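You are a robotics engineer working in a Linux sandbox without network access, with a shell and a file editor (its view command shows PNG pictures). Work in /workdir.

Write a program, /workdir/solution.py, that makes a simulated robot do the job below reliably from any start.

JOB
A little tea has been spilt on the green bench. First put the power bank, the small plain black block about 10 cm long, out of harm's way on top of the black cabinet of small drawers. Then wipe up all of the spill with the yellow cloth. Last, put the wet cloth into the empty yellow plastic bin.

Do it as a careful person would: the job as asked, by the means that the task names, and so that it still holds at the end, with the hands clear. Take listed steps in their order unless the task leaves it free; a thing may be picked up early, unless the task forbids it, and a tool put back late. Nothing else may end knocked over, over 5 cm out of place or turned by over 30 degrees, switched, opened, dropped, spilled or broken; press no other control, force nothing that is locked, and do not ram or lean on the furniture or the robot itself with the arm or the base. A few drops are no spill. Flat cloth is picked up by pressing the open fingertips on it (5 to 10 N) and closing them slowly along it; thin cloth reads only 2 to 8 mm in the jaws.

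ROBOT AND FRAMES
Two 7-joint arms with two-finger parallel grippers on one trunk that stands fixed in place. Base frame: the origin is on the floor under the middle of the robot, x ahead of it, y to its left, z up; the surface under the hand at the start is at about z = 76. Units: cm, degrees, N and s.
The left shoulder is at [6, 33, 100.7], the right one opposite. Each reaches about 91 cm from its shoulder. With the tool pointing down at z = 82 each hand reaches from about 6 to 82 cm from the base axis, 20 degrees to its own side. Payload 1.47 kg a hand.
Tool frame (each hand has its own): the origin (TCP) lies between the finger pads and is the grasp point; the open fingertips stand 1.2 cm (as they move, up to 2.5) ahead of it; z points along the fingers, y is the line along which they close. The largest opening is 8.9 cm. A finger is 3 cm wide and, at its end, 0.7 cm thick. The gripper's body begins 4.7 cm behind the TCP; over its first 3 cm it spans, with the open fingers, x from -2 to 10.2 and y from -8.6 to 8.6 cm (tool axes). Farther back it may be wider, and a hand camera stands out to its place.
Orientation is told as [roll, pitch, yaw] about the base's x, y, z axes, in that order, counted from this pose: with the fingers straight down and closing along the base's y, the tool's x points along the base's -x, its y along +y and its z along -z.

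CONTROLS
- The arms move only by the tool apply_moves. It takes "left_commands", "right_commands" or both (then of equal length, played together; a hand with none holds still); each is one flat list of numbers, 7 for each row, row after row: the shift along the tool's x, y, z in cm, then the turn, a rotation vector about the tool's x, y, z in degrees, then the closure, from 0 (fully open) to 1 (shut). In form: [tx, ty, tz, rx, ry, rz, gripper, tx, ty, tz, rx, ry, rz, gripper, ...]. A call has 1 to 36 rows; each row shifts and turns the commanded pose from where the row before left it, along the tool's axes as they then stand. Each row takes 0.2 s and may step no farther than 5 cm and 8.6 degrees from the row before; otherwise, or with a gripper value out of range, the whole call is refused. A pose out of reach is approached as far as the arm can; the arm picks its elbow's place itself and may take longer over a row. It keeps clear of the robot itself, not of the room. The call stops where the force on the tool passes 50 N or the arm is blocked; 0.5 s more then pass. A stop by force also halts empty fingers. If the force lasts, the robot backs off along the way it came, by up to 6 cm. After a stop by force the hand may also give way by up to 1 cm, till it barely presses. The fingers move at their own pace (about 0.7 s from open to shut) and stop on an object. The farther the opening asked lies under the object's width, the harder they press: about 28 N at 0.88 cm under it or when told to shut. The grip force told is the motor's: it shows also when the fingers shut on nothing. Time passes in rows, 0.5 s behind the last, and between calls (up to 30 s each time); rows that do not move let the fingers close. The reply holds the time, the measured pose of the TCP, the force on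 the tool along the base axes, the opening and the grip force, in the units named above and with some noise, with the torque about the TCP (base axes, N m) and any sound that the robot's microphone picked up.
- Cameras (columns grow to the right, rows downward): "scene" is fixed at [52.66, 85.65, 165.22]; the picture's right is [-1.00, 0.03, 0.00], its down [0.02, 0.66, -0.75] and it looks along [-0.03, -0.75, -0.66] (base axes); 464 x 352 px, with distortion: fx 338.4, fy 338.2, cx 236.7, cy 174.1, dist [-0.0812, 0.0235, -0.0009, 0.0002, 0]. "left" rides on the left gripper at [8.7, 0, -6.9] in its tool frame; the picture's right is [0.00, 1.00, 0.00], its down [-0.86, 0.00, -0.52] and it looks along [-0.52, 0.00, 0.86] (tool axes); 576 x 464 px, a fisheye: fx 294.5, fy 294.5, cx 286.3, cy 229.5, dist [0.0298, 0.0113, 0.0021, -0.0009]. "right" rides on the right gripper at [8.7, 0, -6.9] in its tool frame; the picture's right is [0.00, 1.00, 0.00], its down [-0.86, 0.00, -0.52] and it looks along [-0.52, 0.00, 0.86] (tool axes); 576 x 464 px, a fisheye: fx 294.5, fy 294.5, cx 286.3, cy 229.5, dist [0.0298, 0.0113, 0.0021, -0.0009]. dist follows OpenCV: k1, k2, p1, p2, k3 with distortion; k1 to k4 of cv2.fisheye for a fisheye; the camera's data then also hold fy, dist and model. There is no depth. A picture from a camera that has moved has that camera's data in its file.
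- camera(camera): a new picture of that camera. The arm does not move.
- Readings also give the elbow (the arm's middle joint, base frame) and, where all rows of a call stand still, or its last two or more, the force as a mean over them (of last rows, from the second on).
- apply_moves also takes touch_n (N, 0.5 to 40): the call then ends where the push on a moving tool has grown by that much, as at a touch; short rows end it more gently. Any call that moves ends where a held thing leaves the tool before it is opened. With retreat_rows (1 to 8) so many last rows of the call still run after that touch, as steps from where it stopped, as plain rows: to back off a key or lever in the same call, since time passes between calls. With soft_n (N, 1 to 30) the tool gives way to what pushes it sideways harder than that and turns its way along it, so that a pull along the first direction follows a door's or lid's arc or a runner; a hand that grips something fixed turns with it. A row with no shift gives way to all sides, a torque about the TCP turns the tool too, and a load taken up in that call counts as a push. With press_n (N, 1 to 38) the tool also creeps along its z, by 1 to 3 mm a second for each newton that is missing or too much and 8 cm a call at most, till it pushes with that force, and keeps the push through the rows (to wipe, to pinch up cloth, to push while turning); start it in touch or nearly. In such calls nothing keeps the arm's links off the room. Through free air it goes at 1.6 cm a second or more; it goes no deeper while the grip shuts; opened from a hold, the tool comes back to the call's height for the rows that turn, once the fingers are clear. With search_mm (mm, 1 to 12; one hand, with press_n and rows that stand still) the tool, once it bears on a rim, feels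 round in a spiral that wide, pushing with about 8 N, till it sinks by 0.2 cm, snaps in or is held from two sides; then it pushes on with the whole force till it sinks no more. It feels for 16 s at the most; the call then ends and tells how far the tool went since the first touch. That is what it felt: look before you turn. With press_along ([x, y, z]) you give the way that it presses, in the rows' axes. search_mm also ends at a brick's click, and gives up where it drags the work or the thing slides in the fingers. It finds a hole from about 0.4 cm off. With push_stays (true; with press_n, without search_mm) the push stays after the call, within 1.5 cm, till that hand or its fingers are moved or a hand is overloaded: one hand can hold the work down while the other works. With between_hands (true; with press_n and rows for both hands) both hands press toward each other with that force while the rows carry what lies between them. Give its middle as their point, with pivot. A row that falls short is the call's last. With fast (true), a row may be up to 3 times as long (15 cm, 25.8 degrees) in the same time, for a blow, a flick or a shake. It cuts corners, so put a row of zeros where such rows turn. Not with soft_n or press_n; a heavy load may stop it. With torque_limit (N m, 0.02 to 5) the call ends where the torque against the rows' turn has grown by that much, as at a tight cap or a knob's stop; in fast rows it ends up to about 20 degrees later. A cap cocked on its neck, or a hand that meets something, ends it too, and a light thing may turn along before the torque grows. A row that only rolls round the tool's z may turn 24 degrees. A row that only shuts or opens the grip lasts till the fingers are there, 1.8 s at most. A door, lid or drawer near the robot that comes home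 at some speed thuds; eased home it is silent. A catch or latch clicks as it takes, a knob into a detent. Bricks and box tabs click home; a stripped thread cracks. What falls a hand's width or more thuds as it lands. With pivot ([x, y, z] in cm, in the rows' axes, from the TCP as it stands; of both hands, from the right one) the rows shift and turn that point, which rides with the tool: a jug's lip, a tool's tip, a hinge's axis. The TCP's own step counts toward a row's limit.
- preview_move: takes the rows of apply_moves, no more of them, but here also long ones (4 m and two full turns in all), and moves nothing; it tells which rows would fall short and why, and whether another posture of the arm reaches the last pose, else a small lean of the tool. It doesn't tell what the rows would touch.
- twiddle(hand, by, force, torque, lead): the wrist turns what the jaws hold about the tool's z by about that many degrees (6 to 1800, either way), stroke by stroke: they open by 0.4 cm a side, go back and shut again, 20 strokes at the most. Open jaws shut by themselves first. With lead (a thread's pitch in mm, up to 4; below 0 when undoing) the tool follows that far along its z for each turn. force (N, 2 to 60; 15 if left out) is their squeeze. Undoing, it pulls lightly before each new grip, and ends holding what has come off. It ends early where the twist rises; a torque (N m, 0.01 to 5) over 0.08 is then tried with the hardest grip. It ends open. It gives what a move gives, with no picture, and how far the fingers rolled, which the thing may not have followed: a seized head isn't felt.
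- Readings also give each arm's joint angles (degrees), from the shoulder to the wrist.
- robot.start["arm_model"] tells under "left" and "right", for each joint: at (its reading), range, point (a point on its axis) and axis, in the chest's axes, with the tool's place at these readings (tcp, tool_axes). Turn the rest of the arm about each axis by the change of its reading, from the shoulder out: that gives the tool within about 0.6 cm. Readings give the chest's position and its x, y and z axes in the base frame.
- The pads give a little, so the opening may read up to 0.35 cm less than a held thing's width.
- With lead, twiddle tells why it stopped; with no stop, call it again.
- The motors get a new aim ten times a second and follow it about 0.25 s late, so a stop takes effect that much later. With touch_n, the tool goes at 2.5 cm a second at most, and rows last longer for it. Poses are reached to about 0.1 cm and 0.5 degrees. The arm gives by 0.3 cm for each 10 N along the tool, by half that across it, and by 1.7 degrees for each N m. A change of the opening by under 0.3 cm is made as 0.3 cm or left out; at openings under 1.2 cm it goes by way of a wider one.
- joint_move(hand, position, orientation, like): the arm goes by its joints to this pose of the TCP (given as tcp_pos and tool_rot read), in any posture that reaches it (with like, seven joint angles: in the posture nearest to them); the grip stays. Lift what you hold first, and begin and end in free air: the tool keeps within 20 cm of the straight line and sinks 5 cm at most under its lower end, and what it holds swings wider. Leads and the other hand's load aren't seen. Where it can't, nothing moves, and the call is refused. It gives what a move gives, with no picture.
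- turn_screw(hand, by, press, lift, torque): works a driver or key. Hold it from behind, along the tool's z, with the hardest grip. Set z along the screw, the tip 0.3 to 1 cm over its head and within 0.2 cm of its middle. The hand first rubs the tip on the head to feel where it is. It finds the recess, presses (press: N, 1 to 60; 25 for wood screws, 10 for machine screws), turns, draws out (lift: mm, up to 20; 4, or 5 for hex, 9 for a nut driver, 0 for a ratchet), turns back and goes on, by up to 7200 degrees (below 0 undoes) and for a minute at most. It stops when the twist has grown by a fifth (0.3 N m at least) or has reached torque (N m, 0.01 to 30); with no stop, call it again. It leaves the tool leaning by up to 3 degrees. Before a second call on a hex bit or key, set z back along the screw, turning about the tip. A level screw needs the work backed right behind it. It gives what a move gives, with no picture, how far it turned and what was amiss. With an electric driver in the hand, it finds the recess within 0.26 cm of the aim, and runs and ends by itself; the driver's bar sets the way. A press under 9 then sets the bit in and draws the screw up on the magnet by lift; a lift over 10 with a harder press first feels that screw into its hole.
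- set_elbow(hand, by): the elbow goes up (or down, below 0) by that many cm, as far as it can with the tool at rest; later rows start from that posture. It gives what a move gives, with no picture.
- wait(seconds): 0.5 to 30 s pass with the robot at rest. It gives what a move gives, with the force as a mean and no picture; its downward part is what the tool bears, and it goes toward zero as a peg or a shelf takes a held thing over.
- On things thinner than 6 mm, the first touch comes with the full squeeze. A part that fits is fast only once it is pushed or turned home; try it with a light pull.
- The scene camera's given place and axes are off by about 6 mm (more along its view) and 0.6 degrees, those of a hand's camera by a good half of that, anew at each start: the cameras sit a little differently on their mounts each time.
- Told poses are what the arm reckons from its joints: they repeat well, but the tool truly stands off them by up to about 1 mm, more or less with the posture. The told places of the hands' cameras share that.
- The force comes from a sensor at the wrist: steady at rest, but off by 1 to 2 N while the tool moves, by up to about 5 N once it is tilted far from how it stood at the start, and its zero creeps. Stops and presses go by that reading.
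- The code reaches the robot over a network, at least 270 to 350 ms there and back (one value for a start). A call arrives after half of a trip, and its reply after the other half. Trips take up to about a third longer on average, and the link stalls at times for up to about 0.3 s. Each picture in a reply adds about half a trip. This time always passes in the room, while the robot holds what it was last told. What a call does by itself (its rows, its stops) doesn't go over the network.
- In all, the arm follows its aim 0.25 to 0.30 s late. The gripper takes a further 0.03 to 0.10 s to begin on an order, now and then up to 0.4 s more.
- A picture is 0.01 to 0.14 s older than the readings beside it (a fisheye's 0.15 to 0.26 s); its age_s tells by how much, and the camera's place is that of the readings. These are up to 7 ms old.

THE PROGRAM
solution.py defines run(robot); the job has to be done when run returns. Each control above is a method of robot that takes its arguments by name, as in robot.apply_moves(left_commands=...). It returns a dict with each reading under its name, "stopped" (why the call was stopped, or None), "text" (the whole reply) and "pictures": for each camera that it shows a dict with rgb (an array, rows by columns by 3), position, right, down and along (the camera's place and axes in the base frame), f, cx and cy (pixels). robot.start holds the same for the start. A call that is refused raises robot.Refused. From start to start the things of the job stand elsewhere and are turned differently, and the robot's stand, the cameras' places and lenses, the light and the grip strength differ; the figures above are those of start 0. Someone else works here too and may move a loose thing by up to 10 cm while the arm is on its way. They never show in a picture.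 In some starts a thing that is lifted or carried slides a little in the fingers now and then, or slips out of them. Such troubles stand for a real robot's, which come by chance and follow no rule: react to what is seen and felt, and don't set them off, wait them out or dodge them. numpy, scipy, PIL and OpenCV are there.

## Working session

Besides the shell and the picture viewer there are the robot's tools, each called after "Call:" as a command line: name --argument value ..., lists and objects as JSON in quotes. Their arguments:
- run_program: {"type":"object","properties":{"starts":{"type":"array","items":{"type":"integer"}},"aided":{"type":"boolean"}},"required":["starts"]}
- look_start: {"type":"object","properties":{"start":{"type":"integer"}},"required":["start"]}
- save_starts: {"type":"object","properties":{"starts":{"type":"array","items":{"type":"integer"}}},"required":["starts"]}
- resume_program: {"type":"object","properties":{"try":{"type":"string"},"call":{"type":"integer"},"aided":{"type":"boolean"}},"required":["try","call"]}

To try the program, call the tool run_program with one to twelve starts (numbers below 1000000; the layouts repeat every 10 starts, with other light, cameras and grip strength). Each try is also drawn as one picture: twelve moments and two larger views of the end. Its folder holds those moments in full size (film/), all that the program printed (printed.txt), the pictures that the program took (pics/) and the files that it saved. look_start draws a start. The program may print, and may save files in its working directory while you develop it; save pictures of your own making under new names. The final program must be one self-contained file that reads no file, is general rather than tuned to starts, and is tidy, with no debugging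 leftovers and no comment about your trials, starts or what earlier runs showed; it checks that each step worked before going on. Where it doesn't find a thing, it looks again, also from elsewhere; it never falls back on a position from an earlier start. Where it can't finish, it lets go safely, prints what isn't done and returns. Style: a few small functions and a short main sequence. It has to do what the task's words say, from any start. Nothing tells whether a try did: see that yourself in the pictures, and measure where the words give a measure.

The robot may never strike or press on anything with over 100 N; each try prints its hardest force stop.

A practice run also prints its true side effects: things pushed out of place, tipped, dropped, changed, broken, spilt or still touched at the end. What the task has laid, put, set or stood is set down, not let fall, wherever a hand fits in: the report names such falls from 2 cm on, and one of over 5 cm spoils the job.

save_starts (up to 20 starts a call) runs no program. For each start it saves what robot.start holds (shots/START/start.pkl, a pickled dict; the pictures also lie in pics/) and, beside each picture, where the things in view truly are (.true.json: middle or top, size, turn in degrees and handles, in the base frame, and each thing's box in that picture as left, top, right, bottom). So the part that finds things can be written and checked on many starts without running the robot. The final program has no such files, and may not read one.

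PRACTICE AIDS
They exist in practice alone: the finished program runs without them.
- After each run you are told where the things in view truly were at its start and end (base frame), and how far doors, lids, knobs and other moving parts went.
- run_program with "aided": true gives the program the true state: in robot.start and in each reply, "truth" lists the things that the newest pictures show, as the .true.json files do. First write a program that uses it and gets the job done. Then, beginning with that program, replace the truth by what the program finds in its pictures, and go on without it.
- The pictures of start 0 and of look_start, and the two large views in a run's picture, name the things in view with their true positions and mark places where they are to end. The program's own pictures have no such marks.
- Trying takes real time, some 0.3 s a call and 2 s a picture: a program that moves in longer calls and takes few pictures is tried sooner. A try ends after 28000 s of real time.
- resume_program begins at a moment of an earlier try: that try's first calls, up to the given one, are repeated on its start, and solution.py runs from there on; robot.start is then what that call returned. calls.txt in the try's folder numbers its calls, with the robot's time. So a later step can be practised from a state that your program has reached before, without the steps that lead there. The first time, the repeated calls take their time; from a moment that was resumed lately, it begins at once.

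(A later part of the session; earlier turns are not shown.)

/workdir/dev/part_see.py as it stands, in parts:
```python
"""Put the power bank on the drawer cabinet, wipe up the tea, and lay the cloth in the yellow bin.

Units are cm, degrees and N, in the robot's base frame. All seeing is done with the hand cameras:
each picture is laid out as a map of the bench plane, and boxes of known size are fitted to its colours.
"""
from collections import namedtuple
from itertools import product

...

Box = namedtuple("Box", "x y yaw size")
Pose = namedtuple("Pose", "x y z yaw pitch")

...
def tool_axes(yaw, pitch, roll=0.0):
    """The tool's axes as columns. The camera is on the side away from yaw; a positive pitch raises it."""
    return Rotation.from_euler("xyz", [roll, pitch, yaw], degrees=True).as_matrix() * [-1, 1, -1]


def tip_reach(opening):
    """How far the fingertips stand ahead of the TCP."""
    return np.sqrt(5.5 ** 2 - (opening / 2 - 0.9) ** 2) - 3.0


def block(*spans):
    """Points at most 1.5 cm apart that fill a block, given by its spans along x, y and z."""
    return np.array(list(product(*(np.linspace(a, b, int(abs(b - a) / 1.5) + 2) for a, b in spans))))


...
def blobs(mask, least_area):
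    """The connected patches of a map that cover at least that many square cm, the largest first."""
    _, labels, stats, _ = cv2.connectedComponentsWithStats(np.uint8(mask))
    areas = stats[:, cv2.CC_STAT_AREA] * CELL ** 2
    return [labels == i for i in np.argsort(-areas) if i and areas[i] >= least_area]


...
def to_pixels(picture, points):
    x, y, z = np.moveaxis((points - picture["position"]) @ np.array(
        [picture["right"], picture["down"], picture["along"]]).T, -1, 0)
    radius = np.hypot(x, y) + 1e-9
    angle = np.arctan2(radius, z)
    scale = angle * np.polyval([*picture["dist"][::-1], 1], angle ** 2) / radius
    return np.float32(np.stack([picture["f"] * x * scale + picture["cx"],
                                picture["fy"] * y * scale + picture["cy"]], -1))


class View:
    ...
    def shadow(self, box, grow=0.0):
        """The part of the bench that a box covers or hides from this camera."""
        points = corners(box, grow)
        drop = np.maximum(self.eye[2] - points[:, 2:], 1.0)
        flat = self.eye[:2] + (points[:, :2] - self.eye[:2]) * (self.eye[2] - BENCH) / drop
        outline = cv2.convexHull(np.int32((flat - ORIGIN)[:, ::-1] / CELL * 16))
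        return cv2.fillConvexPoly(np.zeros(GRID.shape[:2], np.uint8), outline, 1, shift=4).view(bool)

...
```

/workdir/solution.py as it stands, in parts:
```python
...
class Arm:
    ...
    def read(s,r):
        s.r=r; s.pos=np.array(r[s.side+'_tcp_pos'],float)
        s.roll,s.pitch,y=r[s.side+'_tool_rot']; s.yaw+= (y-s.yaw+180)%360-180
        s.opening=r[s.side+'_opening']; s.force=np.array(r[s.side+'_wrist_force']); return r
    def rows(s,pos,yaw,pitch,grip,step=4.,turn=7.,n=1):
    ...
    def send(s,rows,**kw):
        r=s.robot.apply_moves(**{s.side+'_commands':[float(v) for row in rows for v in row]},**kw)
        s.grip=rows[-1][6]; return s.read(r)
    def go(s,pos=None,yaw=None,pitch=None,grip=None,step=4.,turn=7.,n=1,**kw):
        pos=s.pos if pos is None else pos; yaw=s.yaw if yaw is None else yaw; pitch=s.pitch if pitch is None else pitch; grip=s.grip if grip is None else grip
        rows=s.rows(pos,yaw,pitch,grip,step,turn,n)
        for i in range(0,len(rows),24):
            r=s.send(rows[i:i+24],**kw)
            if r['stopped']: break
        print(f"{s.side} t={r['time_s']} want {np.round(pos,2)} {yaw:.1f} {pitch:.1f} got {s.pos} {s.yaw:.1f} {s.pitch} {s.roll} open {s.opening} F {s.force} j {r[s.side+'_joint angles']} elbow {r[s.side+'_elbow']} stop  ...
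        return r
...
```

View /workdir/dev/v.png

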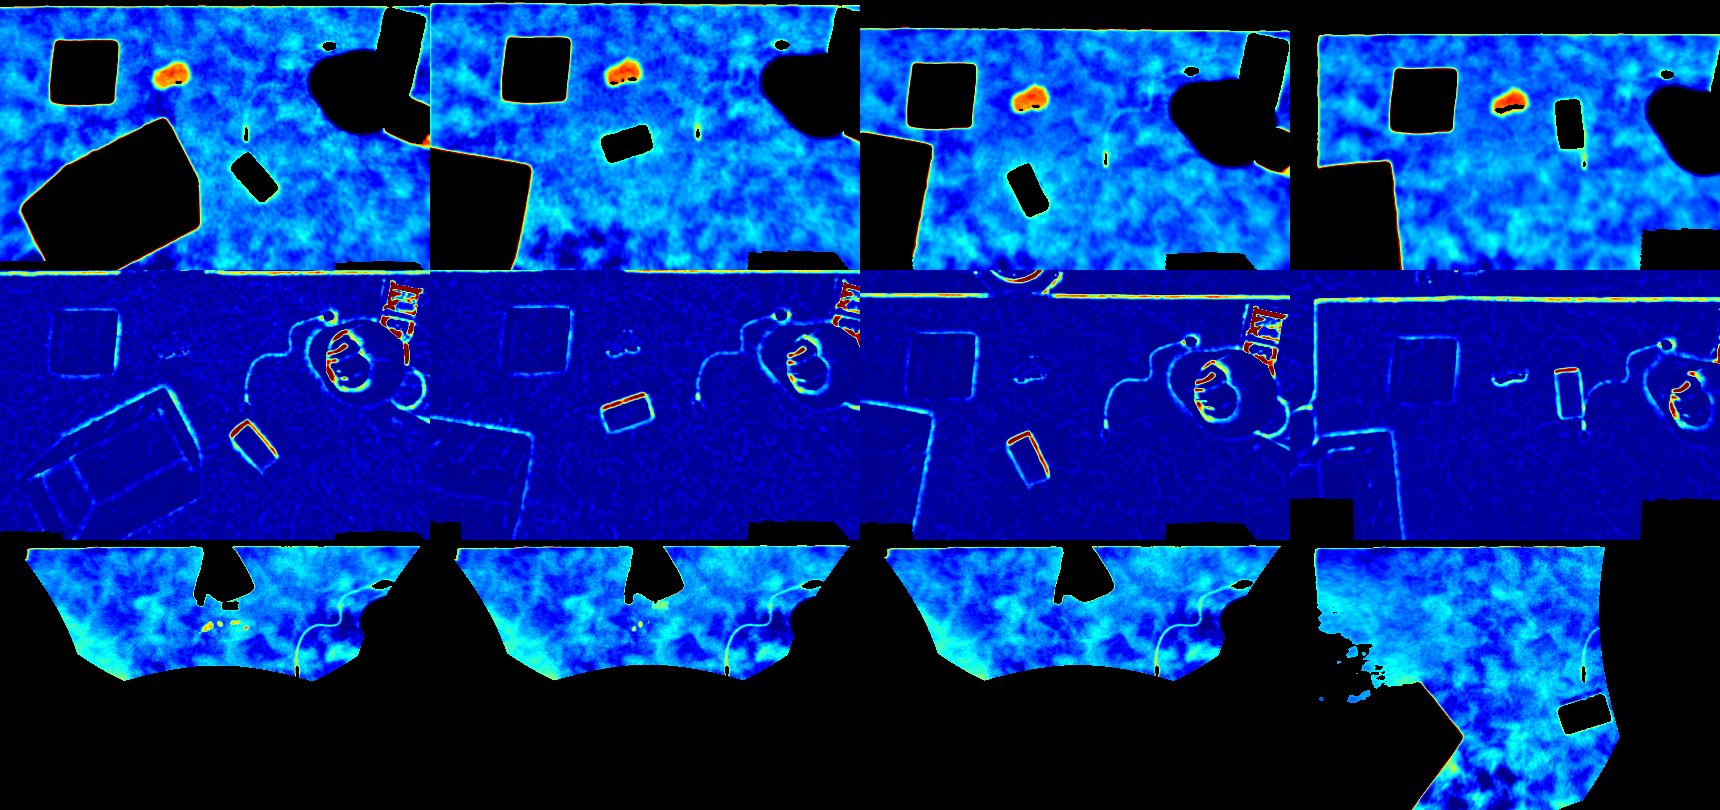

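```bash
cd /workdir; cat > dev/main.py <<'E'
"""Put the power bank on the drawer cabinet, wipe up the tea, and lay the cloth in the yellow bin.

Units are cm, degrees and N, in the robot's base frame. All seeing is done with the hand cameras:
each picture is laid out as a map of the bench plane, and boxes of known size are fitted to its colours.
The cabinet's top is in reach only for a hand that leans far forward, so the power bank is first laid
lengthwise on a free patch of bench, where it needs that, and then taken with the leaning hand.
"""
from collections import namedtuple
from functools import lru_cache
from itertools import product

import cv2
import numpy as np
from scipy.spatial.transform import Rotation

BENCH = 76.0
BANK_SIZE = (9.5, 5.0, 2.2)
BIN_SIZE = (23.5, 15.0, 12.5)
CABINET_SIZE = (38.8, 14.8, 30.0)
CABINET_TOP = BENCH + CABINET_SIZE[2]
HANDLE_DEPTH = 1.5
CLUTTER_TOP = BENCH + 19.0

WIDE_OPEN = 8.9
BANK_OPENING = 7.8
ARM_LENGTH = 64.2

CELL = 0.2
ORIGIN = np.array([16.0, -50.0])
SHAPE = (450, 600)
GRID = np.moveaxis(np.indices(SHAPE), 0, -1) * CELL + ORIGIN

Box = namedtuple("Box", "x y yaw size")
Pose = namedtuple("Pose", "x y z yaw pitch")
Plan = namedtuple("Plan", "score hand pose")


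class Trouble(Exception):
    """A step did not go as planned."""


# ---------------------------------------------------------------- geometry

def heading(yaw):
    return np.array([np.cos(np.radians(yaw)), np.sin(np.radians(yaw))])


def wrap(angle, period=360):
    return (angle + period / 2) % period - period / 2


def apart(a, b):
    return np.hypot(a[0] - b[0], a[1] - b[1])


def raised(pose, by):
    return pose._replace(z=pose.z + by)


def tool_axes(yaw, pitch, roll=0.0):
    """The tool's axes as columns. The camera is on the side away from yaw; a positive pitch raises it."""
    return Rotation.from_euler("xyz", [roll, pitch, yaw], degrees=True).as_matrix() * [-1, 1, -1]


def to_base(pose, points):
    return points @ tool_axes(pose.yaw, pose.pitch).T + pose[:3]


def tip_reach(opening):
    """How far the fingertips stand ahead of the TCP."""
    return np.sqrt(5.5 ** 2 - (opening / 2 - 0.9) ** 2) - 3.0


def block(*spans):
    """Points at most 1.5 cm apart that fill a block, given by its spans along x, y and z."""
    return np.array(list(product(*(np.linspace(a, b, int(abs(b - a) / 1.5) + 2) for a, b in spans))))


def finger_parts(opening):
    """The palm, the fingers and their links, as blocks in the tool frame."""
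    half = opening / 2
    parts = [block((-2.5, 2.5), (-5.2, 5.2), (-9, -4.7))]
    for side in (-1, 1):
        parts.append(block((-1.6, 1.6), (side * half, side * (half + 1.4)), (-2.5, tip_reach(opening))))
        parts.append(block((-1, 1), (side * half, side * (5.2 + 0.4 * opening)), (-8, -3.4)))
    return parts


@lru_cache
def hand_points(opening):
    """The whole hand in the tool frame: fingers, housing, camera with its stalk, and the box opposite."""
    return np.vstack([*finger_parts(opening), block((-3.8, 3.8), (-5.2, 5.2), (-20, -10)),
                      block((3.8, 10.8), (-1.5, 1.5), (-12.5, -6.7)), block((-6, -3.3), (-1.6, 1.6), (-12.3, -8))])


HELD_CLOTH = block((-6, 6), (-3.6, 3.6), (0, 5.5))


def corners(box, grow=0.0):
    along, across = heading(box.yaw) * (box.size[0] / 2 + grow), heading(box.yaw + 90) * (box.size[1] / 2 + grow)
    return np.array([[*(box[:2] + a * along + b * across), BENCH + c * box.size[2]]
                     for a, b, c in product((-1, 1), (-1, 1), (0, 1))])


def in_frame_of(box, points):
    return (points[..., :2] - box[:2]) @ np.array([heading(box.yaw), heading(box.yaw + 90)]).T


def box_distance(box, points):
    """Each point's distance from a box that stands on the bench; below 0 inside it."""
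    beyond = np.column_stack([np.abs(in_frame_of(box, points)), points[:, 2] - BENCH]) - np.multiply(box.size, [.5, .5, 1])
    return np.linalg.norm(np.maximum(beyond, 0), axis=1) + np.minimum(beyond.max(1), 0)


def walls(box, thickness=0.5):
    length, width, height = box.size
    return [Box(*(box[:2] + heading(box.yaw + turn) * (depth - thickness) / 2), box.yaw + turn, (thickness, span, height))
            for turn, depth, span in ((0, length, width), (90, width, length), (180, length, width), (270, width, length))]


# ---------------------------------------------------------------- maps of the bench plane

def distance_to(mask):
    return cv2.distanceTransform(np.uint8(~mask), cv2.DIST_L2, 5) * CELL


def value_at(chart, points):
    cells = np.clip(np.int32((points[..., :2] - ORIGIN) / CELL + 0.5), 0, np.subtract(SHAPE, 1))
    return chart[cells[..., 0], cells[..., 1]]


def without_lines(mask, width):
    size = int(width / CELL) | 1
    return cv2.morphologyEx(np.uint8(mask), cv2.MORPH_OPEN, np.ones((size, size), np.uint8)).view(bool)


def blobs(mask, least_area):
    """The connected patches of a map that cover at least that many square cm, the largest first."""
    _, labels, stats, _ = cv2.connectedComponentsWithStats(np.uint8(mask))
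    areas = stats[:, cv2.CC_STAT_AREA] * CELL ** 2
    return [labels == i for i in np.argsort(-areas) if i and areas[i] >= least_area]


def outline(mask):
    """The smallest flat box round a patch, with its longer side first."""
    (x, y), (length, width), yaw = cv2.minAreaRect(np.float32(GRID[mask]))
    return Box(x, y, yaw, (length, width, 0)) if length >= width else Box(x, y, yaw + 90, (width, length, 0))


def filled(points):
    """The map of the convex hull of points on the bench."""
    hull = cv2.convexHull(np.int32((points[:, :2] - ORIGIN)[:, ::-1] / CELL * 16))
    return cv2.fillConvexPoly(np.zeros(SHAPE, np.uint8), hull, 1, shift=4).view(bool)


# ---------------------------------------------------------------- seeing

def to_pixels(picture, points):
    """Where a fisheye picture shows points of the base frame."""
    axes = np.array([picture["right"], picture["down"], picture["along"]])
    x, y, z = np.moveaxis((points - picture["position"]) @ axes.T, -1, 0)
    radius = np.hypot(x, y) + 1e-9
    angle = np.arctan2(radius, z)
    scale = angle * np.polyval([*picture["dist"][::-1], 1], angle ** 2) / radius
    return np.float32(np.stack([picture["f"] * x * scale + picture["cx"], picture["fy"] * y * scale + picture["cy"]], -1))


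class View:
    """A hand camera's picture, laid out on the bench plane and sorted by colour."""

    def __init__(self, picture, own_parts):
        self.eye = np.array(picture["position"], float)
        pixels = to_pixels(picture, np.dstack([GRID, np.full(SHAPE, BENCH)]))
        blind = np.zeros(picture["rgb"].shape[:2], np.uint8)
        for part in own_parts:
            cv2.fillConvexPoly(blind, cv2.convexHull(np.int32(to_pixels(picture, part))), 1)
        clear = 1 - cv2.dilate(blind, np.ones((19, 19), np.uint8))
        self.seen = np.pad(cv2.remap(clear, pixels, None, cv2.INTER_NEAREST)[10:-10, 10:-10] > 0, 10)
        self.seen &= np.linalg.norm(pixels - [picture["cx"], picture["cy"]], axis=-1) < 1.1 * picture["f"]

        rgb = cv2.remap(cv2.GaussianBlur(np.float32(picture["rgb"]), (0, 0), 0.8), pixels, None, cv2.INTER_LINEAR,
                        borderMode=cv2.BORDER_REPLICATE)
        r, g, b = np.moveaxis(rgb / (rgb[..., 1:2] + 10), -1, 0)
        self.light, self.gold = rgb[..., 1], g - b
        self.green = self.seen & (g - r > 0.27) & (g - b > 0.04)
        self.yellow = self.seen & (g - b > 0.43) & (g - r < 0.1) & (g - r > -0.45)
        self.grey = self.seen & ~self.green & (r - b < 0.17) & (r - b > -0.36) & (g - b < 0.24)

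        warm = ~self.green & (r - b > 0.2)
        olive = (g - b) - 0.36 * (g - r)
        olive -= np.median(olive[self.green]) if self.green.any() else 0
        self.olive = np.where(self.green & (distance_to(warm) > 1.2), olive, 0)
        surround = cv2.morphologyEx(self.light, cv2.MORPH_CLOSE, np.ones((7, 7), np.uint8))
        self.cords = self.seen & (self.light < 0.9 * surround)
        top = sum(blobs(self.green, 100), np.zeros(SHAPE, bool))
        self.bench = filled(corners(outline(top))) if top.any() else top

    def shadow(self, box, grow=0.0):
        """The part of the bench that a box covers or hides from this camera."""
        points = corners(box, grow)
        stretch = (self.eye[2] - BENCH) / np.maximum(self.eye[2] - points[:, 2:], 1.0)
        return filled(self.eye[:2] + (points[:, :2] - self.eye[:2]) * stretch)


def refine(box, view, weights):
    """Shift and turn the box until its shadow covers the most weight."""
    def score(trial):
        return weights[view.shadow(trial)].sum()

    moves = [np.multiply(m, [1, 1, 120 / box.size[0]]) for m in product((-1, 0, 1), repeat=3) if 0 < np.abs(m).sum() < 3]
    best, step = score(box), 2.0
    while step > 0.05:
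        before = best
        for move in moves:
            trial = Box(*(box[:3] + move * step), box.size)
            value = score(trial)
            if value > best:
                box, best = trial, value
        if best == before:
            step /= 2
    return best, box


def fit_boxes(size, view, pro, contra):
    """A box of that size for each large patch of its colour (pro), the best fit first."""
    weights = cv2.GaussianBlur(np.float32(pro) - np.float32(contra), (0, 0), 0.4 / CELL)
    nearer = 1 - min(size[2] / 2 / (view.eye[2] - BENCH), 0.25)
    fits = []
    for blob in blobs(pro, 0.4 * size[0] * size[1])[:6]:
        x, y = view.eye[:2] + (GRID[blob].mean(0) - view.eye[:2]) * nearer
        fits.append(max(refine(Box(x, y, yaw, size), view, weights) for yaw in (0, 45, 90, 135)))
    return [box for _, box in sorted(fits, reverse=True)]


def share(mask, region):
    return np.count_nonzero(mask & region) / max(np.count_nonzero(region), 1)


def find_cabinet(view):
    grey = view.grey & view.bench
    for box in fit_boxes(CABINET_SIZE, view, grey, view.green):
        if share(grey, view.shadow(box) & view.bench) > 0.7 and share(view.seen, filled(corners(box))) > 0.9:
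            return box
    return None


def find_bin(view):
    for box in fit_boxes(BIN_SIZE, view, view.yellow, view.seen & ~view.yellow):
        shadow = view.shadow(box)
        if share(view.seen, shadow) > 0.55 and share(view.yellow, shadow & view.seen) > 0.68:
            return box
    return None


def find_bank(view, cabinet):
    """A plain, dark grey block of the right size with bare bench round it."""
    hidden = view.shadow(cabinet, grow=0.8)
    grey = without_lines(view.grey & view.bench & ~hidden, 1.0)
    for box in fit_boxes(BANK_SIZE, view, grey, view.green):
        shadow = view.shadow(box)
        ring = view.shadow(box, grow=2.0) & ~view.shadow(box, grow=0.7)
        open_ring = ring & ~hidden & ~view.yellow
        if share(grey, shadow) > 0.68 and share(view.green, open_ring) > 0.88 and share(view.green, ring) > 0.4:
            if 0.4 < np.median(view.light[shadow]) / np.median(view.light[ring & view.green]) < 1.3:
                return box
    return None


def find_cloth(view, bin_box):
    """The largest patch of deep yellow outside the bin, with nothing but bench round it."""
    hidden = view.shadow(bin_box, grow=1.0)
    for blob in blobs(without_lines(view.yellow & view.bench & ~hidden, 0.6), 15):
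        ring = (np.abs(distance_to(blob) - 1.8) < 0.8) & view.bench & ~hidden
        box = outline(blob)
        if box.size[0] < 18 and np.median(view.gold[blob]) > 0.52 and share(view.green, ring) > 0.8:
            return box
    return None


def find_spill(view):
    """The map of the largest olive patch that lies on the open bench."""
    for blob in blobs(view.olive > 0.1, 3):
        if share(view.green, np.abs(distance_to(blob) - 2.0) < 1.0) > 0.7 and np.median(view.olive[blob]) > 0.13:
            return blob
    return None


# ---------------------------------------------------------------- hands

class Hand:
    """One arm. Its yaw is kept unwrapped, so that a turn goes the way that the wrist allows."""

    def __init__(self, robot, name):
        self.robot, self.name = robot, name
        self.side = 1 if name == "left" else -1
        self.shoulder = np.array([6.0, 33.0 * self.side, 100.7])
        self.pose = Pose(0, 0, 0, 0, 0)
        self.closure = 0.0
        self.load = np.empty((0, 3))
        self.read(robot.start)

    def read(self, reply):
        self.roll, pitch, yaw = reply[self.name + "_tool_rot"]
        self.pose = Pose(*reply[self.name + "_tcp_pos"], self.pose.yaw + wrap(yaw - self.pose.yaw), pitch)
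        self.opening = reply[self.name + "_opening"]

    def bearing(self, place):
        return np.degrees(np.arctan2(place[1] - self.shoulder[1], place[0] - self.shoulder[0]))

    def unwound(self, pose):
        """The same pose, with its yaw as near as can be to the middle of the wrist's range."""
        middle = self.bearing(pose) + 168 * self.side
        return pose._replace(yaw=middle + wrap(pose.yaw - middle))

    def wrist(self, pose):
        """The two ends of the wrist link, which stands off the tool's axis toward the shoulder."""
        axis = tool_axes(pose.yaw, pose.pitch)[:, 2]
        outward = pose[:3] - self.shoulder
        outward -= axis * (outward @ axis)
        flange = pose[:3] - 24.7 * axis
        return np.array([flange, flange - 7.6 * outward / np.linalg.norm(outward)])

    def slack(self, pose):
        """How much farther the arm could stretch at this pose."""
        return ARM_LENGTH - np.linalg.norm(self.wrist(pose)[1] - self.shoulder)

    def reaches(self, pose):
        return self.slack(pose) >= 0 and abs(pose.yaw - self.bearing(pose) - 168 * self.side) < 162

    def send(self, rows, **options):
        """Play rows of shift, turn and closure. Returns True if they were stopped."""
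        for first in range(0, len(rows), 36):
            commands = [float(value) for row in rows[first:first + 36] for value in row]
            reply = self.robot.apply_moves(**{self.name + "_commands": commands}, **options)
            self.read(reply)
            if reply["stopped"]:
                return True
        return False

    def rows_along(self, goals, step):
        """Rows that lead through the goals, easing in and out on each leg."""
        poses = [np.array([*self.pose, self.roll])]
        for goal in goals:
            start, change = poses[-1], np.array([*goal, 0]) - poses[-1]
            count = int(max(np.linalg.norm(change[:3]) / step, np.linalg.norm(change[3:]) / 5.5)) + 1
            poses += [start + change * t * t * (3 - 2 * t) for t in np.arange(1, count + 1) / count]
        rows = []
        for a, b in zip(poses, poses[1:]):
            inverse = tool_axes(*a[3:]).T
            turn = Rotation.from_matrix(inverse @ tool_axes(*b[3:])).as_rotvec(degrees=True)
            rows.append([*(inverse @ (b[:3] - a[:3])), *turn, self.closure])
        return rows

    def still(self, count):
        return [[0] * 6 + [self.closure]] * count

    def move(self, *goals, step=3.0):
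        """Go through free air, and make sure that the last goal is reached."""
        self.send(self.rows_along(goals, step) + self.still(2))
        error = np.subtract(self.pose, goals[-1])
        if np.linalg.norm(error[:3]) > 1.0 or np.abs(error[3:]).max() > 3:
            raise Trouble(f"the {self.name} hand did not get to {np.round(goals[-1], 1)}")

    def feel(self, goal, force, step=0.5):
        """Go slowly toward the goal. Returns True if something was touched on the way."""
        return self.send(self.rows_along([goal], step) + self.still(2), touch_n=force)

    def grip(self, opening, rows=4, **options):
        closures = np.linspace(1 - self.opening / WIDE_OPEN, 1 - opening / WIDE_OPEN, rows + 1)[1:].clip(0, 1)
        self.closure = closures[-1]
        self.send([[0] * 6 + [closure] for closure in closures] + self.still(3), **options)

    def release(self, opening, rows=4):
        self.grip(opening, rows)
        self.load = np.empty((0, 3))

    def view(self, reply):
        parts = finger_parts(self.opening) + ([self.load] if len(self.load) else [])
        return View(reply["pictures"][self.name], [to_base(self.pose, part) for part in parts])

    def look(self):
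        return self.view(self.robot.camera(camera=self.name))

    def view_of(self, place, height, yaw, pitch=15.0):
        """The pose, with the TCP that high, from which the camera sees a place well clear of the fingers."""
        pose = Pose(0, 0, BENCH + height, yaw, pitch)
        eye, aim = to_base(pose, np.array([[8.7, 0, -6.9], [8.7 - 0.34, 0, -6.9 + 0.94]]))
        seen = eye + (aim - eye) * (eye[2] - BENCH) / (eye[2] - aim[2])
        return self.unwound(pose._replace(x=place[0] - seen[0], y=place[1] - seen[1]))


# ---------------------------------------------------------------- the room

class Room:
    """What stands on the bench, and how the hands get round it."""

    def __init__(self, hands):
        self.hands = hands
        self.cabinet = self.bin = self.bank = self.cloth = self.spill = None
        self.clutter = self.litter = np.full(SHAPE, 100.0)

    def note(self, view):
        """Take what this view shows of the things of the job."""
        self.cabinet = self.cabinet or find_cabinet(view)
        self.bin = find_bin(view) or self.bin
        self.bank = self.cabinet and find_bank(view, self.cabinet) or self.bank
        self.cloth = self.bin and find_cloth(view, self.bin) or self.cloth
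        self.spill = find_spill(view) if self.spill is None else self.spill

    def chart(self, views):
        """Map the distance to all else on the bench: clutter stands up, litter includes cords and tea."""
        seen, green, cords, bench = (np.any([getattr(v, name) for v in views], 0) for name in ("seen", "green", "cords", "bench"))
        things = np.all([~v.seen | v.shadow(self.cabinet, 2) | v.shadow(self.bin, 2) | v.shadow(self.bank, 2) for v in views], 0)
        other = seen & bench & ~green & ~things
        flat = filled(corners(self.cloth, 2)) | (distance_to(self.spill) < 1)
        edges = np.any([v.shadow(box, 1.2) for v in views for box in (self.cabinet, self.bin, self.bank)], 0)
        self.clutter = distance_to(without_lines(other & ~flat & (distance_to(~bench) > 2), 2.6))
        self.litter = distance_to(sum(blobs(cords & ~edges, 0.3), other | flat | ~bench | ~seen))

    def gap(self, points):
        """The least distance from any of the points to the cabinet, the bin's walls or the clutter."""
        length, depth, height = CABINET_SIZE
        boxes = [self.cabinet._replace(size=(length, depth + 2 * HANDLE_DEPTH, height)), *walls(self.bin)]
        clutter = np.maximum(value_at(self.clutter, points), points[:, 2] - CLUTTER_TOP)
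        return min(clutter.min(), *(box_distance(box, points).min() for box in boxes))

    def clearance(self, hand, pose, opening=None, load=None):
        """The room that a hand, its wrist and its load have at a pose; below 0 also where it is out of reach."""
        if not hand.reaches(pose):
            return -10.0
        body = hand_points(round(hand.opening if opening is None else opening, 1))
        points = to_base(pose, np.vstack([body, hand.load if load is None else load]))
        return min(self.gap(points), self.gap(hand.wrist(pose)) - 5.5)

    def travel(self, hand, goal):
        """Go to the goal by the first way that keeps clear of everything, else by the clearest."""
        def least_room(stops):
            stops = np.array([hand.pose, *stops])
            return min(self.clearance(hand, Pose(*(a + (b - a) * t)))
                       for a, b in zip(stops, stops[1:]) for t in np.linspace(0, 1, 13)[1:])

        start, ways = hand.pose, [[goal]]
        for height, back in product((0, 96, 106, 116), (0, 10, 20)):
            z = max(start.z, goal.z, height)
            over = [p._replace(x=max(p.x - back, min(p.x, 45)), z=z) for p in (start, goal)]
            ways += [[*over, goal], [over[0]._replace(z=start.z), *over, over[1]._replace(z=goal.z), goal]]
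        enough = min(4.0, self.clearance(hand, start) - 0.3, self.clearance(hand, goal) - 0.3)
        way = next((w for w in ways if least_room(w) >= max(enough, 0.3)), None) or max(ways, key=least_room)
        if least_room(way) < 0:
            raise Trouble(f"no clear way for the {hand.name} hand to {np.round(goal, 1)}")
        hand.move(*way)

    def make_way_for(self, hand):
        for other in self.hands:
            if other is not hand:
                self.park(other)

    def park(self, hand):
        rest = Pose(36, 36 * hand.side, 120, 90 * hand.side, 0)
        if apart(hand.pose, rest) > 2:
            self.travel(hand, rest)

    def search(self, hand, finder, what):
        """Look for a thing from where the hand is, then from elsewhere."""
        for pose in [None, *lookouts(hand)]:
            if pose:
                self.travel(hand, pose)
            view = hand.look()
            self.bin = find_bin(view) or self.bin
            found = finder(view)
            if found is not None:
                return found
        raise Trouble(f"{what} is nowhere to be seen")


def lookouts(hand):
    """High poses from which a hand's camera looks over the bench."""
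    places = ((50, 18, 180, 35), (36, 14, 180, 20), (52, 0, 180, 35), (54, 34, 180, 35), (40, 20, 270, 10), (40, 4, 90, 10))
    return [hand.unwound(Pose(x, y * hand.side, 118, yaw * hand.side, pitch)) for x, y, yaw, pitch in places]


def best_plan(plans, what):
    plan = max(plans, key=lambda p: p.score, default=None)
    if plan is None:
        raise Trouble(f"there is no room to {what}")
    return plan


def survey(robot, hands):
    """Find all the things of the job, looking from more places until none is missing."""
    room = Room(hands)
    views = [hand.view(robot.start) for hand in hands]
    for hand, other in (hands, hands[::-1]):
        other.move(Pose(36, 36 * other.side, 120, 90 * other.side, 0))
        for pose in lookouts(hand):
            hand.move(pose)
            views.append(hand.look())
            room.cabinet = room.cabinet or find_cabinet(views[-1])
            for view in views:
                room.note(view)
            if all(thing is not None for thing in (room.cabinet, room.bin, room.bank, room.cloth, room.spill)):
                room.chart(views)
                return room
    raise Trouble("not all the things of the job can be seen")


# ---------------------------------------------------------------- the power bank

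def grasp_pose(hand, bank, yaw, pitch, slide=0.0, gap=0.25, floor=BENCH):
    """The pose that holds the bank by its long sides, with the fingertips that gap above its underside."""
    tilt = np.radians(pitch)
    x, y = bank[:2] + heading(yaw) * (slide + 0.65 * np.sin(tilt))
    z = floor + gap + tip_reach(BANK_SIZE[1]) * np.cos(tilt) + 1.5 * abs(np.sin(tilt))
    return hand.unwound(Pose(x, y, z, yaw, pitch))


def held_bank(pose, bank):
    return (corners(bank) - pose[:3]) @ tool_axes(pose.yaw, pose.pitch)


def above_cabinet(pose):
    """The poses by which a leaning hand comes in over the cabinet's top."""
    x, y = pose[:2] + 3 * heading(pose.yaw)
    return pose._replace(x=x, y=y, z=pose.z + 6), raised(pose, 2.5)


def cabinet_place(room, hand):
    """The pose in which this hand can set the bank down, with the least lean and nearest the top's middle."""
    cabinet = room.cabinet
    outward = wrap(cabinet.yaw + 90, 180)
    for lean in (52, 55, 58):
        for along in sorted(np.arange(-12, 12.1), key=abs):
            spot = cabinet[:2] + heading(cabinet.yaw) * along - heading(outward) * 0.3
            yaw = outward + np.clip(wrap(hand.bearing(spot) - outward), -15, 15)
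            pose = grasp_pose(hand, Box(*spot, yaw, BANK_SIZE), yaw + 180, lean, floor=CABINET_TOP)
            if all(hand.slack(p) > 0.3 for p in above_cabinet(pose)):
                return pose
    return None


def floor_space(room, bank):
    """How far the bank and the fingers beside it are from anything that lies on the bench."""
    across = heading(bank.yaw + 90)
    return value_at(room.litter, np.array([bank[:2] + heading(bank.yaw) * a + across * b
                                           for a in (-4, -2, 0, 2, 4) for b in (-4, -2, 0, 2, 4)])).min()


def leaning_grasps(room, bank, places):
    """Grasps from which the bank can go straight on to the cabinet."""
    for (hand, place), yaw in product(places.items(), (bank.yaw, bank.yaw + 180)):
        if abs(wrap(yaw - 180 - hand.bearing(bank))) < 30 and apart(bank, hand.shoulder) > 52:
            pose = grasp_pose(hand, bank, yaw, place.pitch)
            score = min(room.clearance(hand, pose, BANK_OPENING), floor_space(room, bank))
            if score > 2.0:
                yield Plan(score, hand, pose)


def steep_grasps(room, bank):
    """Grasps from above, with the fingertips high enough to pass over a cord."""
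    for hand, flip, pitch, slide in product(room.hands, (0, 180), (0, -15, 15, 30), (0, -1, 1, -2, 2)):
        pose = grasp_pose(hand, bank, bank.yaw + flip, pitch, slide, gap=0.7)
        gap = min(room.clearance(hand, raised(pose, by), BANK_OPENING) for by in (0, 8))
        effort = abs(pitch) / 60 + 0.3 * abs(slide) + abs(pose.yaw - hand.pose.yaw) / 1000 + apart(pose, hand.shoulder) / 40
        if gap > 0.3:
            yield Plan(min(gap, 3.5) - effort, hand, pose)


def resting_places(room, hand, bank, places):
    """Poses that lay the held bank on bare bench, pointing the way that a leaning hand needs."""
    offset = in_frame_of(bank._replace(yaw=hand.pose.yaw), np.array(hand.pose))
    for x, y, taker in product(range(50, 74, 2), range(-40, 42, 2), places):
        spot = Box(x, y, taker.bearing((x, y)), BANK_SIZE)
        if floor_space(room, spot) < 3.5 or apart(spot, taker.shoulder) < 55:
            continue
        for grasp, flip in product(leaning_grasps(room, spot, {taker: places[taker]}), (0, 180)):
            yaw = spot.yaw + flip
            pose = hand.unwound(Pose(*(spot[:2] + heading(yaw) * offset[0]), hand.pose.z, yaw, hand.pose.pitch))
            gap = min(grasp.score, *(room.clearance(hand, raised(pose, by), BANK_OPENING) for by in (0, 8)))
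            if gap > 3.0:
                yield Plan(min(gap, 6) - apart(spot, bank) / 30 - abs(pose.yaw - hand.pose.yaw) / 300, hand, pose)


def plan_grasp(room, places):
    plans = list(leaning_grasps(room, room.bank, places)) or steep_grasps(room, room.bank)
    return best_plan(plans, "take the power bank")


def holds_bank(hand):
    return abs(hand.opening - BANK_SIZE[1]) < 0.6


def take_bank(room, places):
    """Come near, look again until the bank is where the plan has it, then grip it. Returns the hand."""
    def sighting(view):
        return find_bank(view, room.cabinet)

    for _ in range(5):
        plan = plan_grasp(room, places)
        hand, planned = plan.hand, room.bank
        room.make_way_for(hand)
        hand.release(BANK_OPENING, rows=1)
        room.travel(hand, raised(plan.pose, 8))
        room.bank = room.search(hand, sighting, "the power bank")
        plan = plan_grasp(room, places)
        change = np.abs(np.subtract(raised(plan.pose, 8), hand.pose))
        if plan.hand is hand and change[:3].max() < 2.5 and change[3:].max() < 16 and apart(planned, room.bank) < 2.5:
            break
    else:
        raise Trouble("the power bank does not stay in one place")

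    hand.move(raised(plan.pose, 3.5))
    blocked = hand.feel(plan.pose, force=6)
    now = None if blocked else sighting(hand.look())
    if blocked or now and apart(now, room.bank) > 1.5:
        hand.move(raised(hand.pose, 8))
        raise Trouble("the power bank is not between the fingers")
    hand.grip(4.0)
    hand.grip(0.0, rows=1)
    hand.load = held_bank(hand.pose, room.bank)
    if not holds_bank(hand):
        raise Trouble("the fingers did not close on the power bank")
    return hand


def set_down(hand, pose, opening):
    """Lower what is held until it rests at about that pose, and let go."""
    if not hand.feel(raised(pose, -1.5), force=5, step=0.3):
        raise Trouble("nothing bears what the hand sets down")
    hand.release(opening)


def turn_bank(room, hand, places):
    """Lay the held bank where and how a leaning hand can take it."""
    pose = best_plan(resting_places(room, hand, room.bank, places), "lay the power bank down").pose
    hand.move(raised(hand.pose, 5), step=1.5)
    room.travel(hand, raised(pose, 5))
    hand.move(raised(pose, 1.5))
    if not holds_bank(hand):
        raise Trouble("the power bank slipped")
    room.bank = Box(*to_base(pose, hand.load).mean(0)[:2], pose.yaw, BANK_SIZE)
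    set_down(hand, pose, BANK_OPENING)
    hand.move(raised(hand.pose, 8))


def lay_bank_on_cabinet(room, hand, place):
    """Carry the bank up over the free bench, then in over the cabinet, and set it down."""
    high, low = above_cabinet(place)
    hand.move(raised(hand.pose, 5), step=1.5)
    before = high._replace(x=min(hand.pose.x, place.x - 20), y=hand.pose.y)
    for stop in (before, high):
        room.travel(hand, stop)
        if not holds_bank(hand):
            raise Trouble("the power bank slipped")
    hand.feel(low, force=5, step=1.0)
    set_down(hand, place, BANK_OPENING)
    hand.move(raised(hand.pose, 2.5), high, step=1.5)
    hand.look()
    room.travel(hand, lookouts(hand)[0])
    if find_bank(hand.look(), room.cabinet):
        raise Trouble("the power bank is still on the bench")


def put_bank_away(room):
    places = {hand: place for hand in room.hands if (place := cabinet_place(room, hand))}
    for _ in range(3):
        hand = take_bank(room, places)
        if hand.pose.pitch > 45:
            return lay_bank_on_cabinet(room, hand, places[hand])
        turn_bank(room, hand, places)
    raise Trouble("the power bank cannot be laid so that a leaning hand takes it")


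# ---------------------------------------------------------------- the cloth

def holds_cloth(hand):
    return 0.12 < hand.opening < 3.0


def bin_poses(room, hand):
    """Poses with the shut hand lengthwise in the bin and its fingertips just above the floor."""
    for flip, shift, pitch in product((0, 180), (1.7, 0.5, 3.0), (0, 12, -12)):
        yaw = room.bin.yaw + flip
        pose = hand.unwound(Pose(*(room.bin[:2] + heading(yaw) * shift), BENCH + 4.2, yaw, pitch))
        gap = min(room.clearance(hand, raised(pose, by), 1.0, HELD_CLOTH) for by in (0, 8, 16))
        if gap > 0.3:
            yield Plan(min(gap, 1.7) - abs(pitch) / 50 - abs(shift - 1.7) / 10 - abs(pose.yaw - hand.pose.yaw) / 2000, hand, pose)


def pinches(room, hand):
    """Poses that set the open fingertips on the cloth, square to its edges where there is room."""
    cloth = room.cloth
    oblong = cloth.size[0] - cloth.size[1]
    for turn in range(0, 360, 15):
        pose = hand.unwound(Pose(cloth.x, cloth.y, BENCH + 1.6, cloth.yaw + turn, 0))
        gap = min(room.clearance(hand, raised(pose, by), WIDE_OPEN) for by in (0, 10))
        effort = abs(wrap(turn, 90)) / 30 + oblong * abs(wrap(turn, 180)) / 300 + abs(pose.yaw - hand.pose.yaw) / 1000
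        if gap > 0.5:
            yield Plan(min(gap, 4) - effort, hand, pose)


def take_cloth(room, hand):
    """Come near, look again until the cloth is where the plan has it, then pinch it up."""
    room.make_way_for(hand)
    hand.release(WIDE_OPEN, rows=1)
    for _ in range(5):
        room.travel(hand, raised(best_plan(pinches(room, hand), "take the cloth").pose, 9))
        room.cloth = room.search(hand, lambda view: find_cloth(view, room.bin), "the cloth")
        pose = best_plan(pinches(room, hand), "take the cloth").pose
        if apart(pose, hand.pose) < 2.5 and abs(pose.yaw - hand.pose.yaw) < 20:
            break
    else:
        raise Trouble("the cloth does not stay in one place")
    hand.move(raised(pose, 3))
    hand.feel(raised(pose, -1.5), force=4, step=0.3)
    hand.send(hand.still(5), press_n=7)
    hand.grip(0.0, rows=25, press_n=7)
    hand.move(raised(hand.pose, 8), step=1.5)
    hand.load = HELD_CLOTH
    if not holds_cloth(hand):
        raise Trouble("the fingers did not catch the cloth")


def wiping_paths(room, hand, wet):
    """Zigzags that drag the cloth broadside over the wet area, in lanes narrower than a fingertip."""
    for yaw in range(0, 360, 15):
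        frame = Box(0, 0, yaw, None)
        extent = in_frame_of(frame, GRID[wet])
        low, high = extent.min(0) - [1.0, 3.5], extent.max(0) + [1.0, 3.5]
        lanes = np.linspace(low[0], high[0], int((high[0] - low[0]) / 1.6) + 2)
        ends = [(a, b) for i, a in enumerate(lanes) for b in (low[1], high[1])[::(-1) ** i]]
        path = [Pose(*(heading(yaw) * a + heading(yaw + 90) * b), BENCH + 3.0, yaw, 0) for a, b in ends]
        path = [p._replace(yaw=hand.unwound(path[0]).yaw) for p in path]
        gap = min(room.clearance(hand, p) for p in path[:2] + path[-2:])
        if gap > 0.5:
            yield Plan(min(gap, 4) - len(lanes) / 4 - abs(path[0].yaw - hand.pose.yaw) / 300, hand, path)


def wipe(room, hand, wet):
    """One round of strokes, there and back. Returns the map of what the cloth has passed over."""
    path = best_plan(wiping_paths(room, hand, wet), "wipe").pose
    room.travel(hand, raised(path[0], 4))
    hand.feel(raised(path[0], -1.5), force=3, step=0.4)
    hand.send(hand.still(3), press_n=6)
    for goal in path[1:] + path[-2::-1]:
        hand.send(hand.rows_along([goal._replace(z=hand.pose.z)], step=1.0), press_n=6)
        if not holds_cloth(hand):
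            break
    hand.move(raised(hand.pose, 8), step=2.0)
    if not holds_cloth(hand):
        raise Trouble("the cloth slipped")
    return distance_to(filled(np.array(path))) < 4


def tea_left(room, hand, area):
    """The map of the drops that a close look still finds in the area."""
    middle = GRID[area].mean(0)
    poses = [hand.view_of(middle + heading(yaw) * 3, 17, yaw) for yaw in hand.pose.yaw + np.array([0, 90, -90, 180])]
    drops, checked = np.zeros(SHAPE, bool), ~area
    for pose in poses:
        if room.clearance(hand, pose) > 3:
            room.travel(hand, pose)
            view = hand.look()
            drops |= sum(blobs((view.olive > 0.07) & area, 0.08), drops)
            checked = checked | view.seen
            if share(checked, area) > 0.97:
                return drops
    raise Trouble("the wiped place cannot be seen")


def wipe_spill(room, hand):
    if not len(hand.load):
        take_cloth(room, hand)
    wet, area = room.spill, distance_to(room.spill) < 4
    for _ in range(5):
        area |= wipe(room, hand, wet)
        wet = tea_left(room, hand, area)
        if not wet.any():
            return
    raise Trouble("some tea is still on the bench")


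def put_cloth_in_bin(room, hand):
    if not len(hand.load):
        take_cloth(room, hand)
    for _ in range(5):
        room.travel(hand, raised(best_plan(bin_poses(room, hand), "reach into the bin").pose, 17))
        if not holds_cloth(hand):
            raise Trouble("the cloth slipped")
        room.bin = room.search(hand, find_bin, "the bin")
        pose = best_plan(bin_poses(room, hand), "reach into the bin").pose
        if apart(pose, hand.pose) < 2.5 and abs(pose.yaw - hand.pose.yaw) < 12:
            break
    else:
        raise Trouble("the bin does not stay in one place")
    hand.move(raised(pose, 15))
    hand.feel(raised(pose, -1.5), force=4, step=0.6)
    if hand.pose.z > pose.z + 2:
        hand.move(raised(pose, 17))
        raise Trouble("the hand met something on its way into the bin")
    hand.release(3.2, rows=8)
    hand.look()
    hand.move(raised(hand.pose, 6), step=0.6)
    hand.look()
    hand.move(raised(pose, 17), step=1.5)
    hand.look()


# ---------------------------------------------------------------- the job

def let_go(room, hand):
    """Set down on the bench whatever the hand still holds, open it and draw back."""
    if hand.closure > 0.9 and hand.opening > 0.12:
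        hand.feel(hand.pose._replace(z=BENCH + 1), force=5, step=0.6)
        hand.release(min(hand.opening + 3, WIDE_OPEN))
        hand.move(raised(hand.pose, 8))
    hand.release(WIDE_OPEN, rows=1)


def persist(room, step, *arguments, tries=4):
    """Run a step; after trouble, empty the hands safely and begin it anew."""
    for left in reversed(range(tries)):
        try:
            return step(room, *arguments)
        except Trouble as trouble:
            print("trouble:", trouble)
            for hand in room.hands:
                let_go(room, hand)
            if not left:
                raise


def cloth_hand(room):
    """The hand that best reaches the cloth, the spill and the bin."""
    places = (room.cloth, room.bin, GRID[room.spill].mean(0))
    return min(room.hands, key=lambda hand: max(apart(place, hand.shoulder) for place in places))


def run(robot):
    hands = [Hand(robot, "left"), Hand(robot, "right")]
    to_do = ["put the power bank on the cabinet", "wipe up the spill", "put the cloth in the bin"]
    try:
        room = survey(robot, hands)
        persist(room, put_bank_away)
        to_do.pop(0)
        hand = cloth_hand(room)
        persist(room, wipe_spill, hand)
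        to_do.pop(0)
        persist(room, put_cloth_in_bin, hand)
        to_do.pop(0)
        room.park(hand)
    except (Trouble, robot.Refused) as trouble:
        print("Stopped:", trouble)
    print("Not done: " + "; ".join(to_do) if to_do else "The job is done.")
E
cat > dev/trace.py <<'E'


# ---- development tracing
def _fmt(v):
    if isinstance(v, Box): return 'Box(%.2f %.2f %.1f %s)' % (v.x, v.y, v.yaw, np.round(v.size, 1) if v.size[2] == 0 else '')
    if isinstance(v, Pose): return 'Pose(%.2f %.2f %.2f %.1f %.1f)' % tuple(v)
    if isinstance(v, Plan): return 'Plan(%.2f %s %s)' % (v.score, v.hand.name, _fmt(v.pose if isinstance(v.pose, Pose) else v.pose[0]))
    if isinstance(v, np.ndarray) and v.shape == SHAPE: return 'map(%.2f cm2 at %s)' % (v.sum() * CELL ** 2, np.round(GRID[v].mean(0), 1) if v.any() else '')
    return str(v)
def _wrap(name):
    f = globals()[name]
    def g(*a, **k):
        r = f(*a, **k); print('  ', name, [x for x in a if isinstance(x, str)] or '', '->', _fmt(r)); return r
    globals()[name] = g
for _n in 'find_cabinet find_bin find_bank find_cloth find_spill best_plan cabinet_place tea_left'.split(): _wrap(_n)
_run = run
def run(robot):
    am, cam = robot.apply_moves, robot.camera
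    count = [0]
    class Proxy:
        start, Refused = robot.start, robot.Refused
        def apply_moves(self, **k):
            r = am(**k); count[0] += 1; h = 'left' if 'left_commands' in k else 'right'
            print('%d t%.0f %s n%d %s' % (count[0], r['time_s'], h[0], len(k[h + '_commands']) // 7, {a: b for a, b in k.items() if 'comm' not in a} or ''), r[h + '_tcp_pos'], r[h + '_tool_rot'], 'o', r[h + '_opening'], 'F', r[h + '_wrist_force'], 'j', [int(j) for j in r[h + '_joint angles']], (r['stopped'] or '')[:110], [l for l in r['text'].split('\n') if any(w in l for w in ('sound', 'short', 'heard'))] or '')
            return r
        def camera(self, **k):
            r = cam(**k); count[0] += 1
            print(count[0], 'camera', k['camera'], [(t['name'][:10], t['centre'], t.get('yaw')) for t in r.get('truth', []) if t['name'] in ('power bank', 'parts bin', 'microfibre cloth')] or ''); return r
        def __getattr__(self, n):
            f = getattr(robot, n)
            def g(**k):
                count[0] += 1; print(count[0], n, k); return f(**k)
            return g
    _run(Proxy())
E
cat > dev/mk.sh <<'E'
cd /workdir; cat dev/main.py dev/trace.py > solution.py; python3 -c "import solution" && echo ok
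E
sh dev/mk.sh
```

```text
ok
```

Call:
run_program --starts '[0]' --aided true

```text
start 0: the program ran to its end; ended at 13 s after 2 calls; force stops 0; side effects: none; picture: runs/007_start0/film.png
truly, at the start (base frame, cm): power bank middle [53.7, 35.0, 77.1], turned 107.0 degrees; parts cabinet top top [83.5, 3.0, 106.0], turned -90.0 degrees; microfibre cloth middle [34.4, 2.7, 76.3], its own corners [[28.5, 9.0, 76.5], [28.4, -2.6, 76.5], [39.9, -3.5, 76.3], [40.1, 8.2, 76.3]], 100% lying open; parts bin middle [60.7, -2.5, 82.2], turned 38.0 degrees
truly, at the end (base frame, cm): power bank middle [53.7, 35.0, 77.1], turned 107.0 degrees; parts cabinet top top [83.5, 3.0, 106.0], turned -90.0 degrees; microfibre cloth middle [34.4, 2.7, 76.3], its own corners [[28.5, 9.0, 76.5], [28.4, -2.6, 76.5], [39.9, -3.5, 76.3], [40.1, 8.2, 76.3]], 100% lying open; parts bin middle [60.7, -2.5, 82.2], turned 38.0 degrees; top left parts cabinet drawer middle [83.0, 17.5, 100.8], slid to 0.0 (shut 0.0, open 12.5); top second parts cabinet drawer middle [83.0, 7.8, 100.8], slid to 0.0 (shut 0.0, open 12.5); second left parts cabinet drawer middle [83.0, 17.5, 93.5], slid to 0.0 (shut 0.0, open 12.5); top third parts cabinet drawer middle [83.0, -1.9, 100.8], slid to 0.0 (shut 0.0, open 12.5); second second parts cabinet drawer middle [83.0, 7.8, 93.5], slid to 0.0 (shut 0.0, open 12.5)
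truly, parts that move: top left parts cabinet drawer slides from 0 (shut) to 125 (open) mm: 0 at the start, 0 to 0 on the way, 0 at the end; top second parts cabinet drawer slides from 0 (shut) to 125 (open) mm: 0 at the start, 0 to 0 on the way, 0 at the end; second left parts cabinet drawer slides from 0 (shut) to 125 (open) mm: 0 at the start, 0 to 0 on the way, 0 at the end; top third parts cabinet drawer slides from 0 (shut) to 125 (open) mm: 0 at the start, 0 to 0 on the way, 0 at the end; second second parts cabinet drawer slides from 0 (shut) to 125 (open) mm: 0 at the start, 0 to 0 on the way, 0 at the end
1 t5 r n19  [35.98, -36.03, 119.91] [0.1, 0.0, -89.8] o 8.89 F [0.2, 0.0, -0.1] j [12, -28, -11, 104, -5, 103, -89]  
2 t13 l n36  [50.02, 18.02, 117.99] [0.0, 34.9, -179.9] o 8.89 F [-0.1, 0.0, -0.5] j [27, -25, -2, 119, -18, 54, 31]  
Stopped: the left hand did not get to [ 50.  18. 118. 180.  35.]
Not done: put the power bank on the cabinet; wipe up the spill; put the cloth in the bin
```

```bash
cd /workdir; python3 - <<'E'
s=open('dev/main.py').read()
s=s.replace("""        self.pose = Pose(*reply[self.name + "_tcp_pos"], self.pose.yaw + wrap(yaw - self.pose.yaw), pitch)""","""        self.pose = self.unwound(Pose(*reply[self.name + "_tcp_pos"], yaw, pitch))""")
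s=s.replace("        self.pose = Pose(0, 0, 0, 0, 0)\n","")
open('dev/main.py','w').write(s)
E
sh dev/mk.sh
```

```text
ok
```

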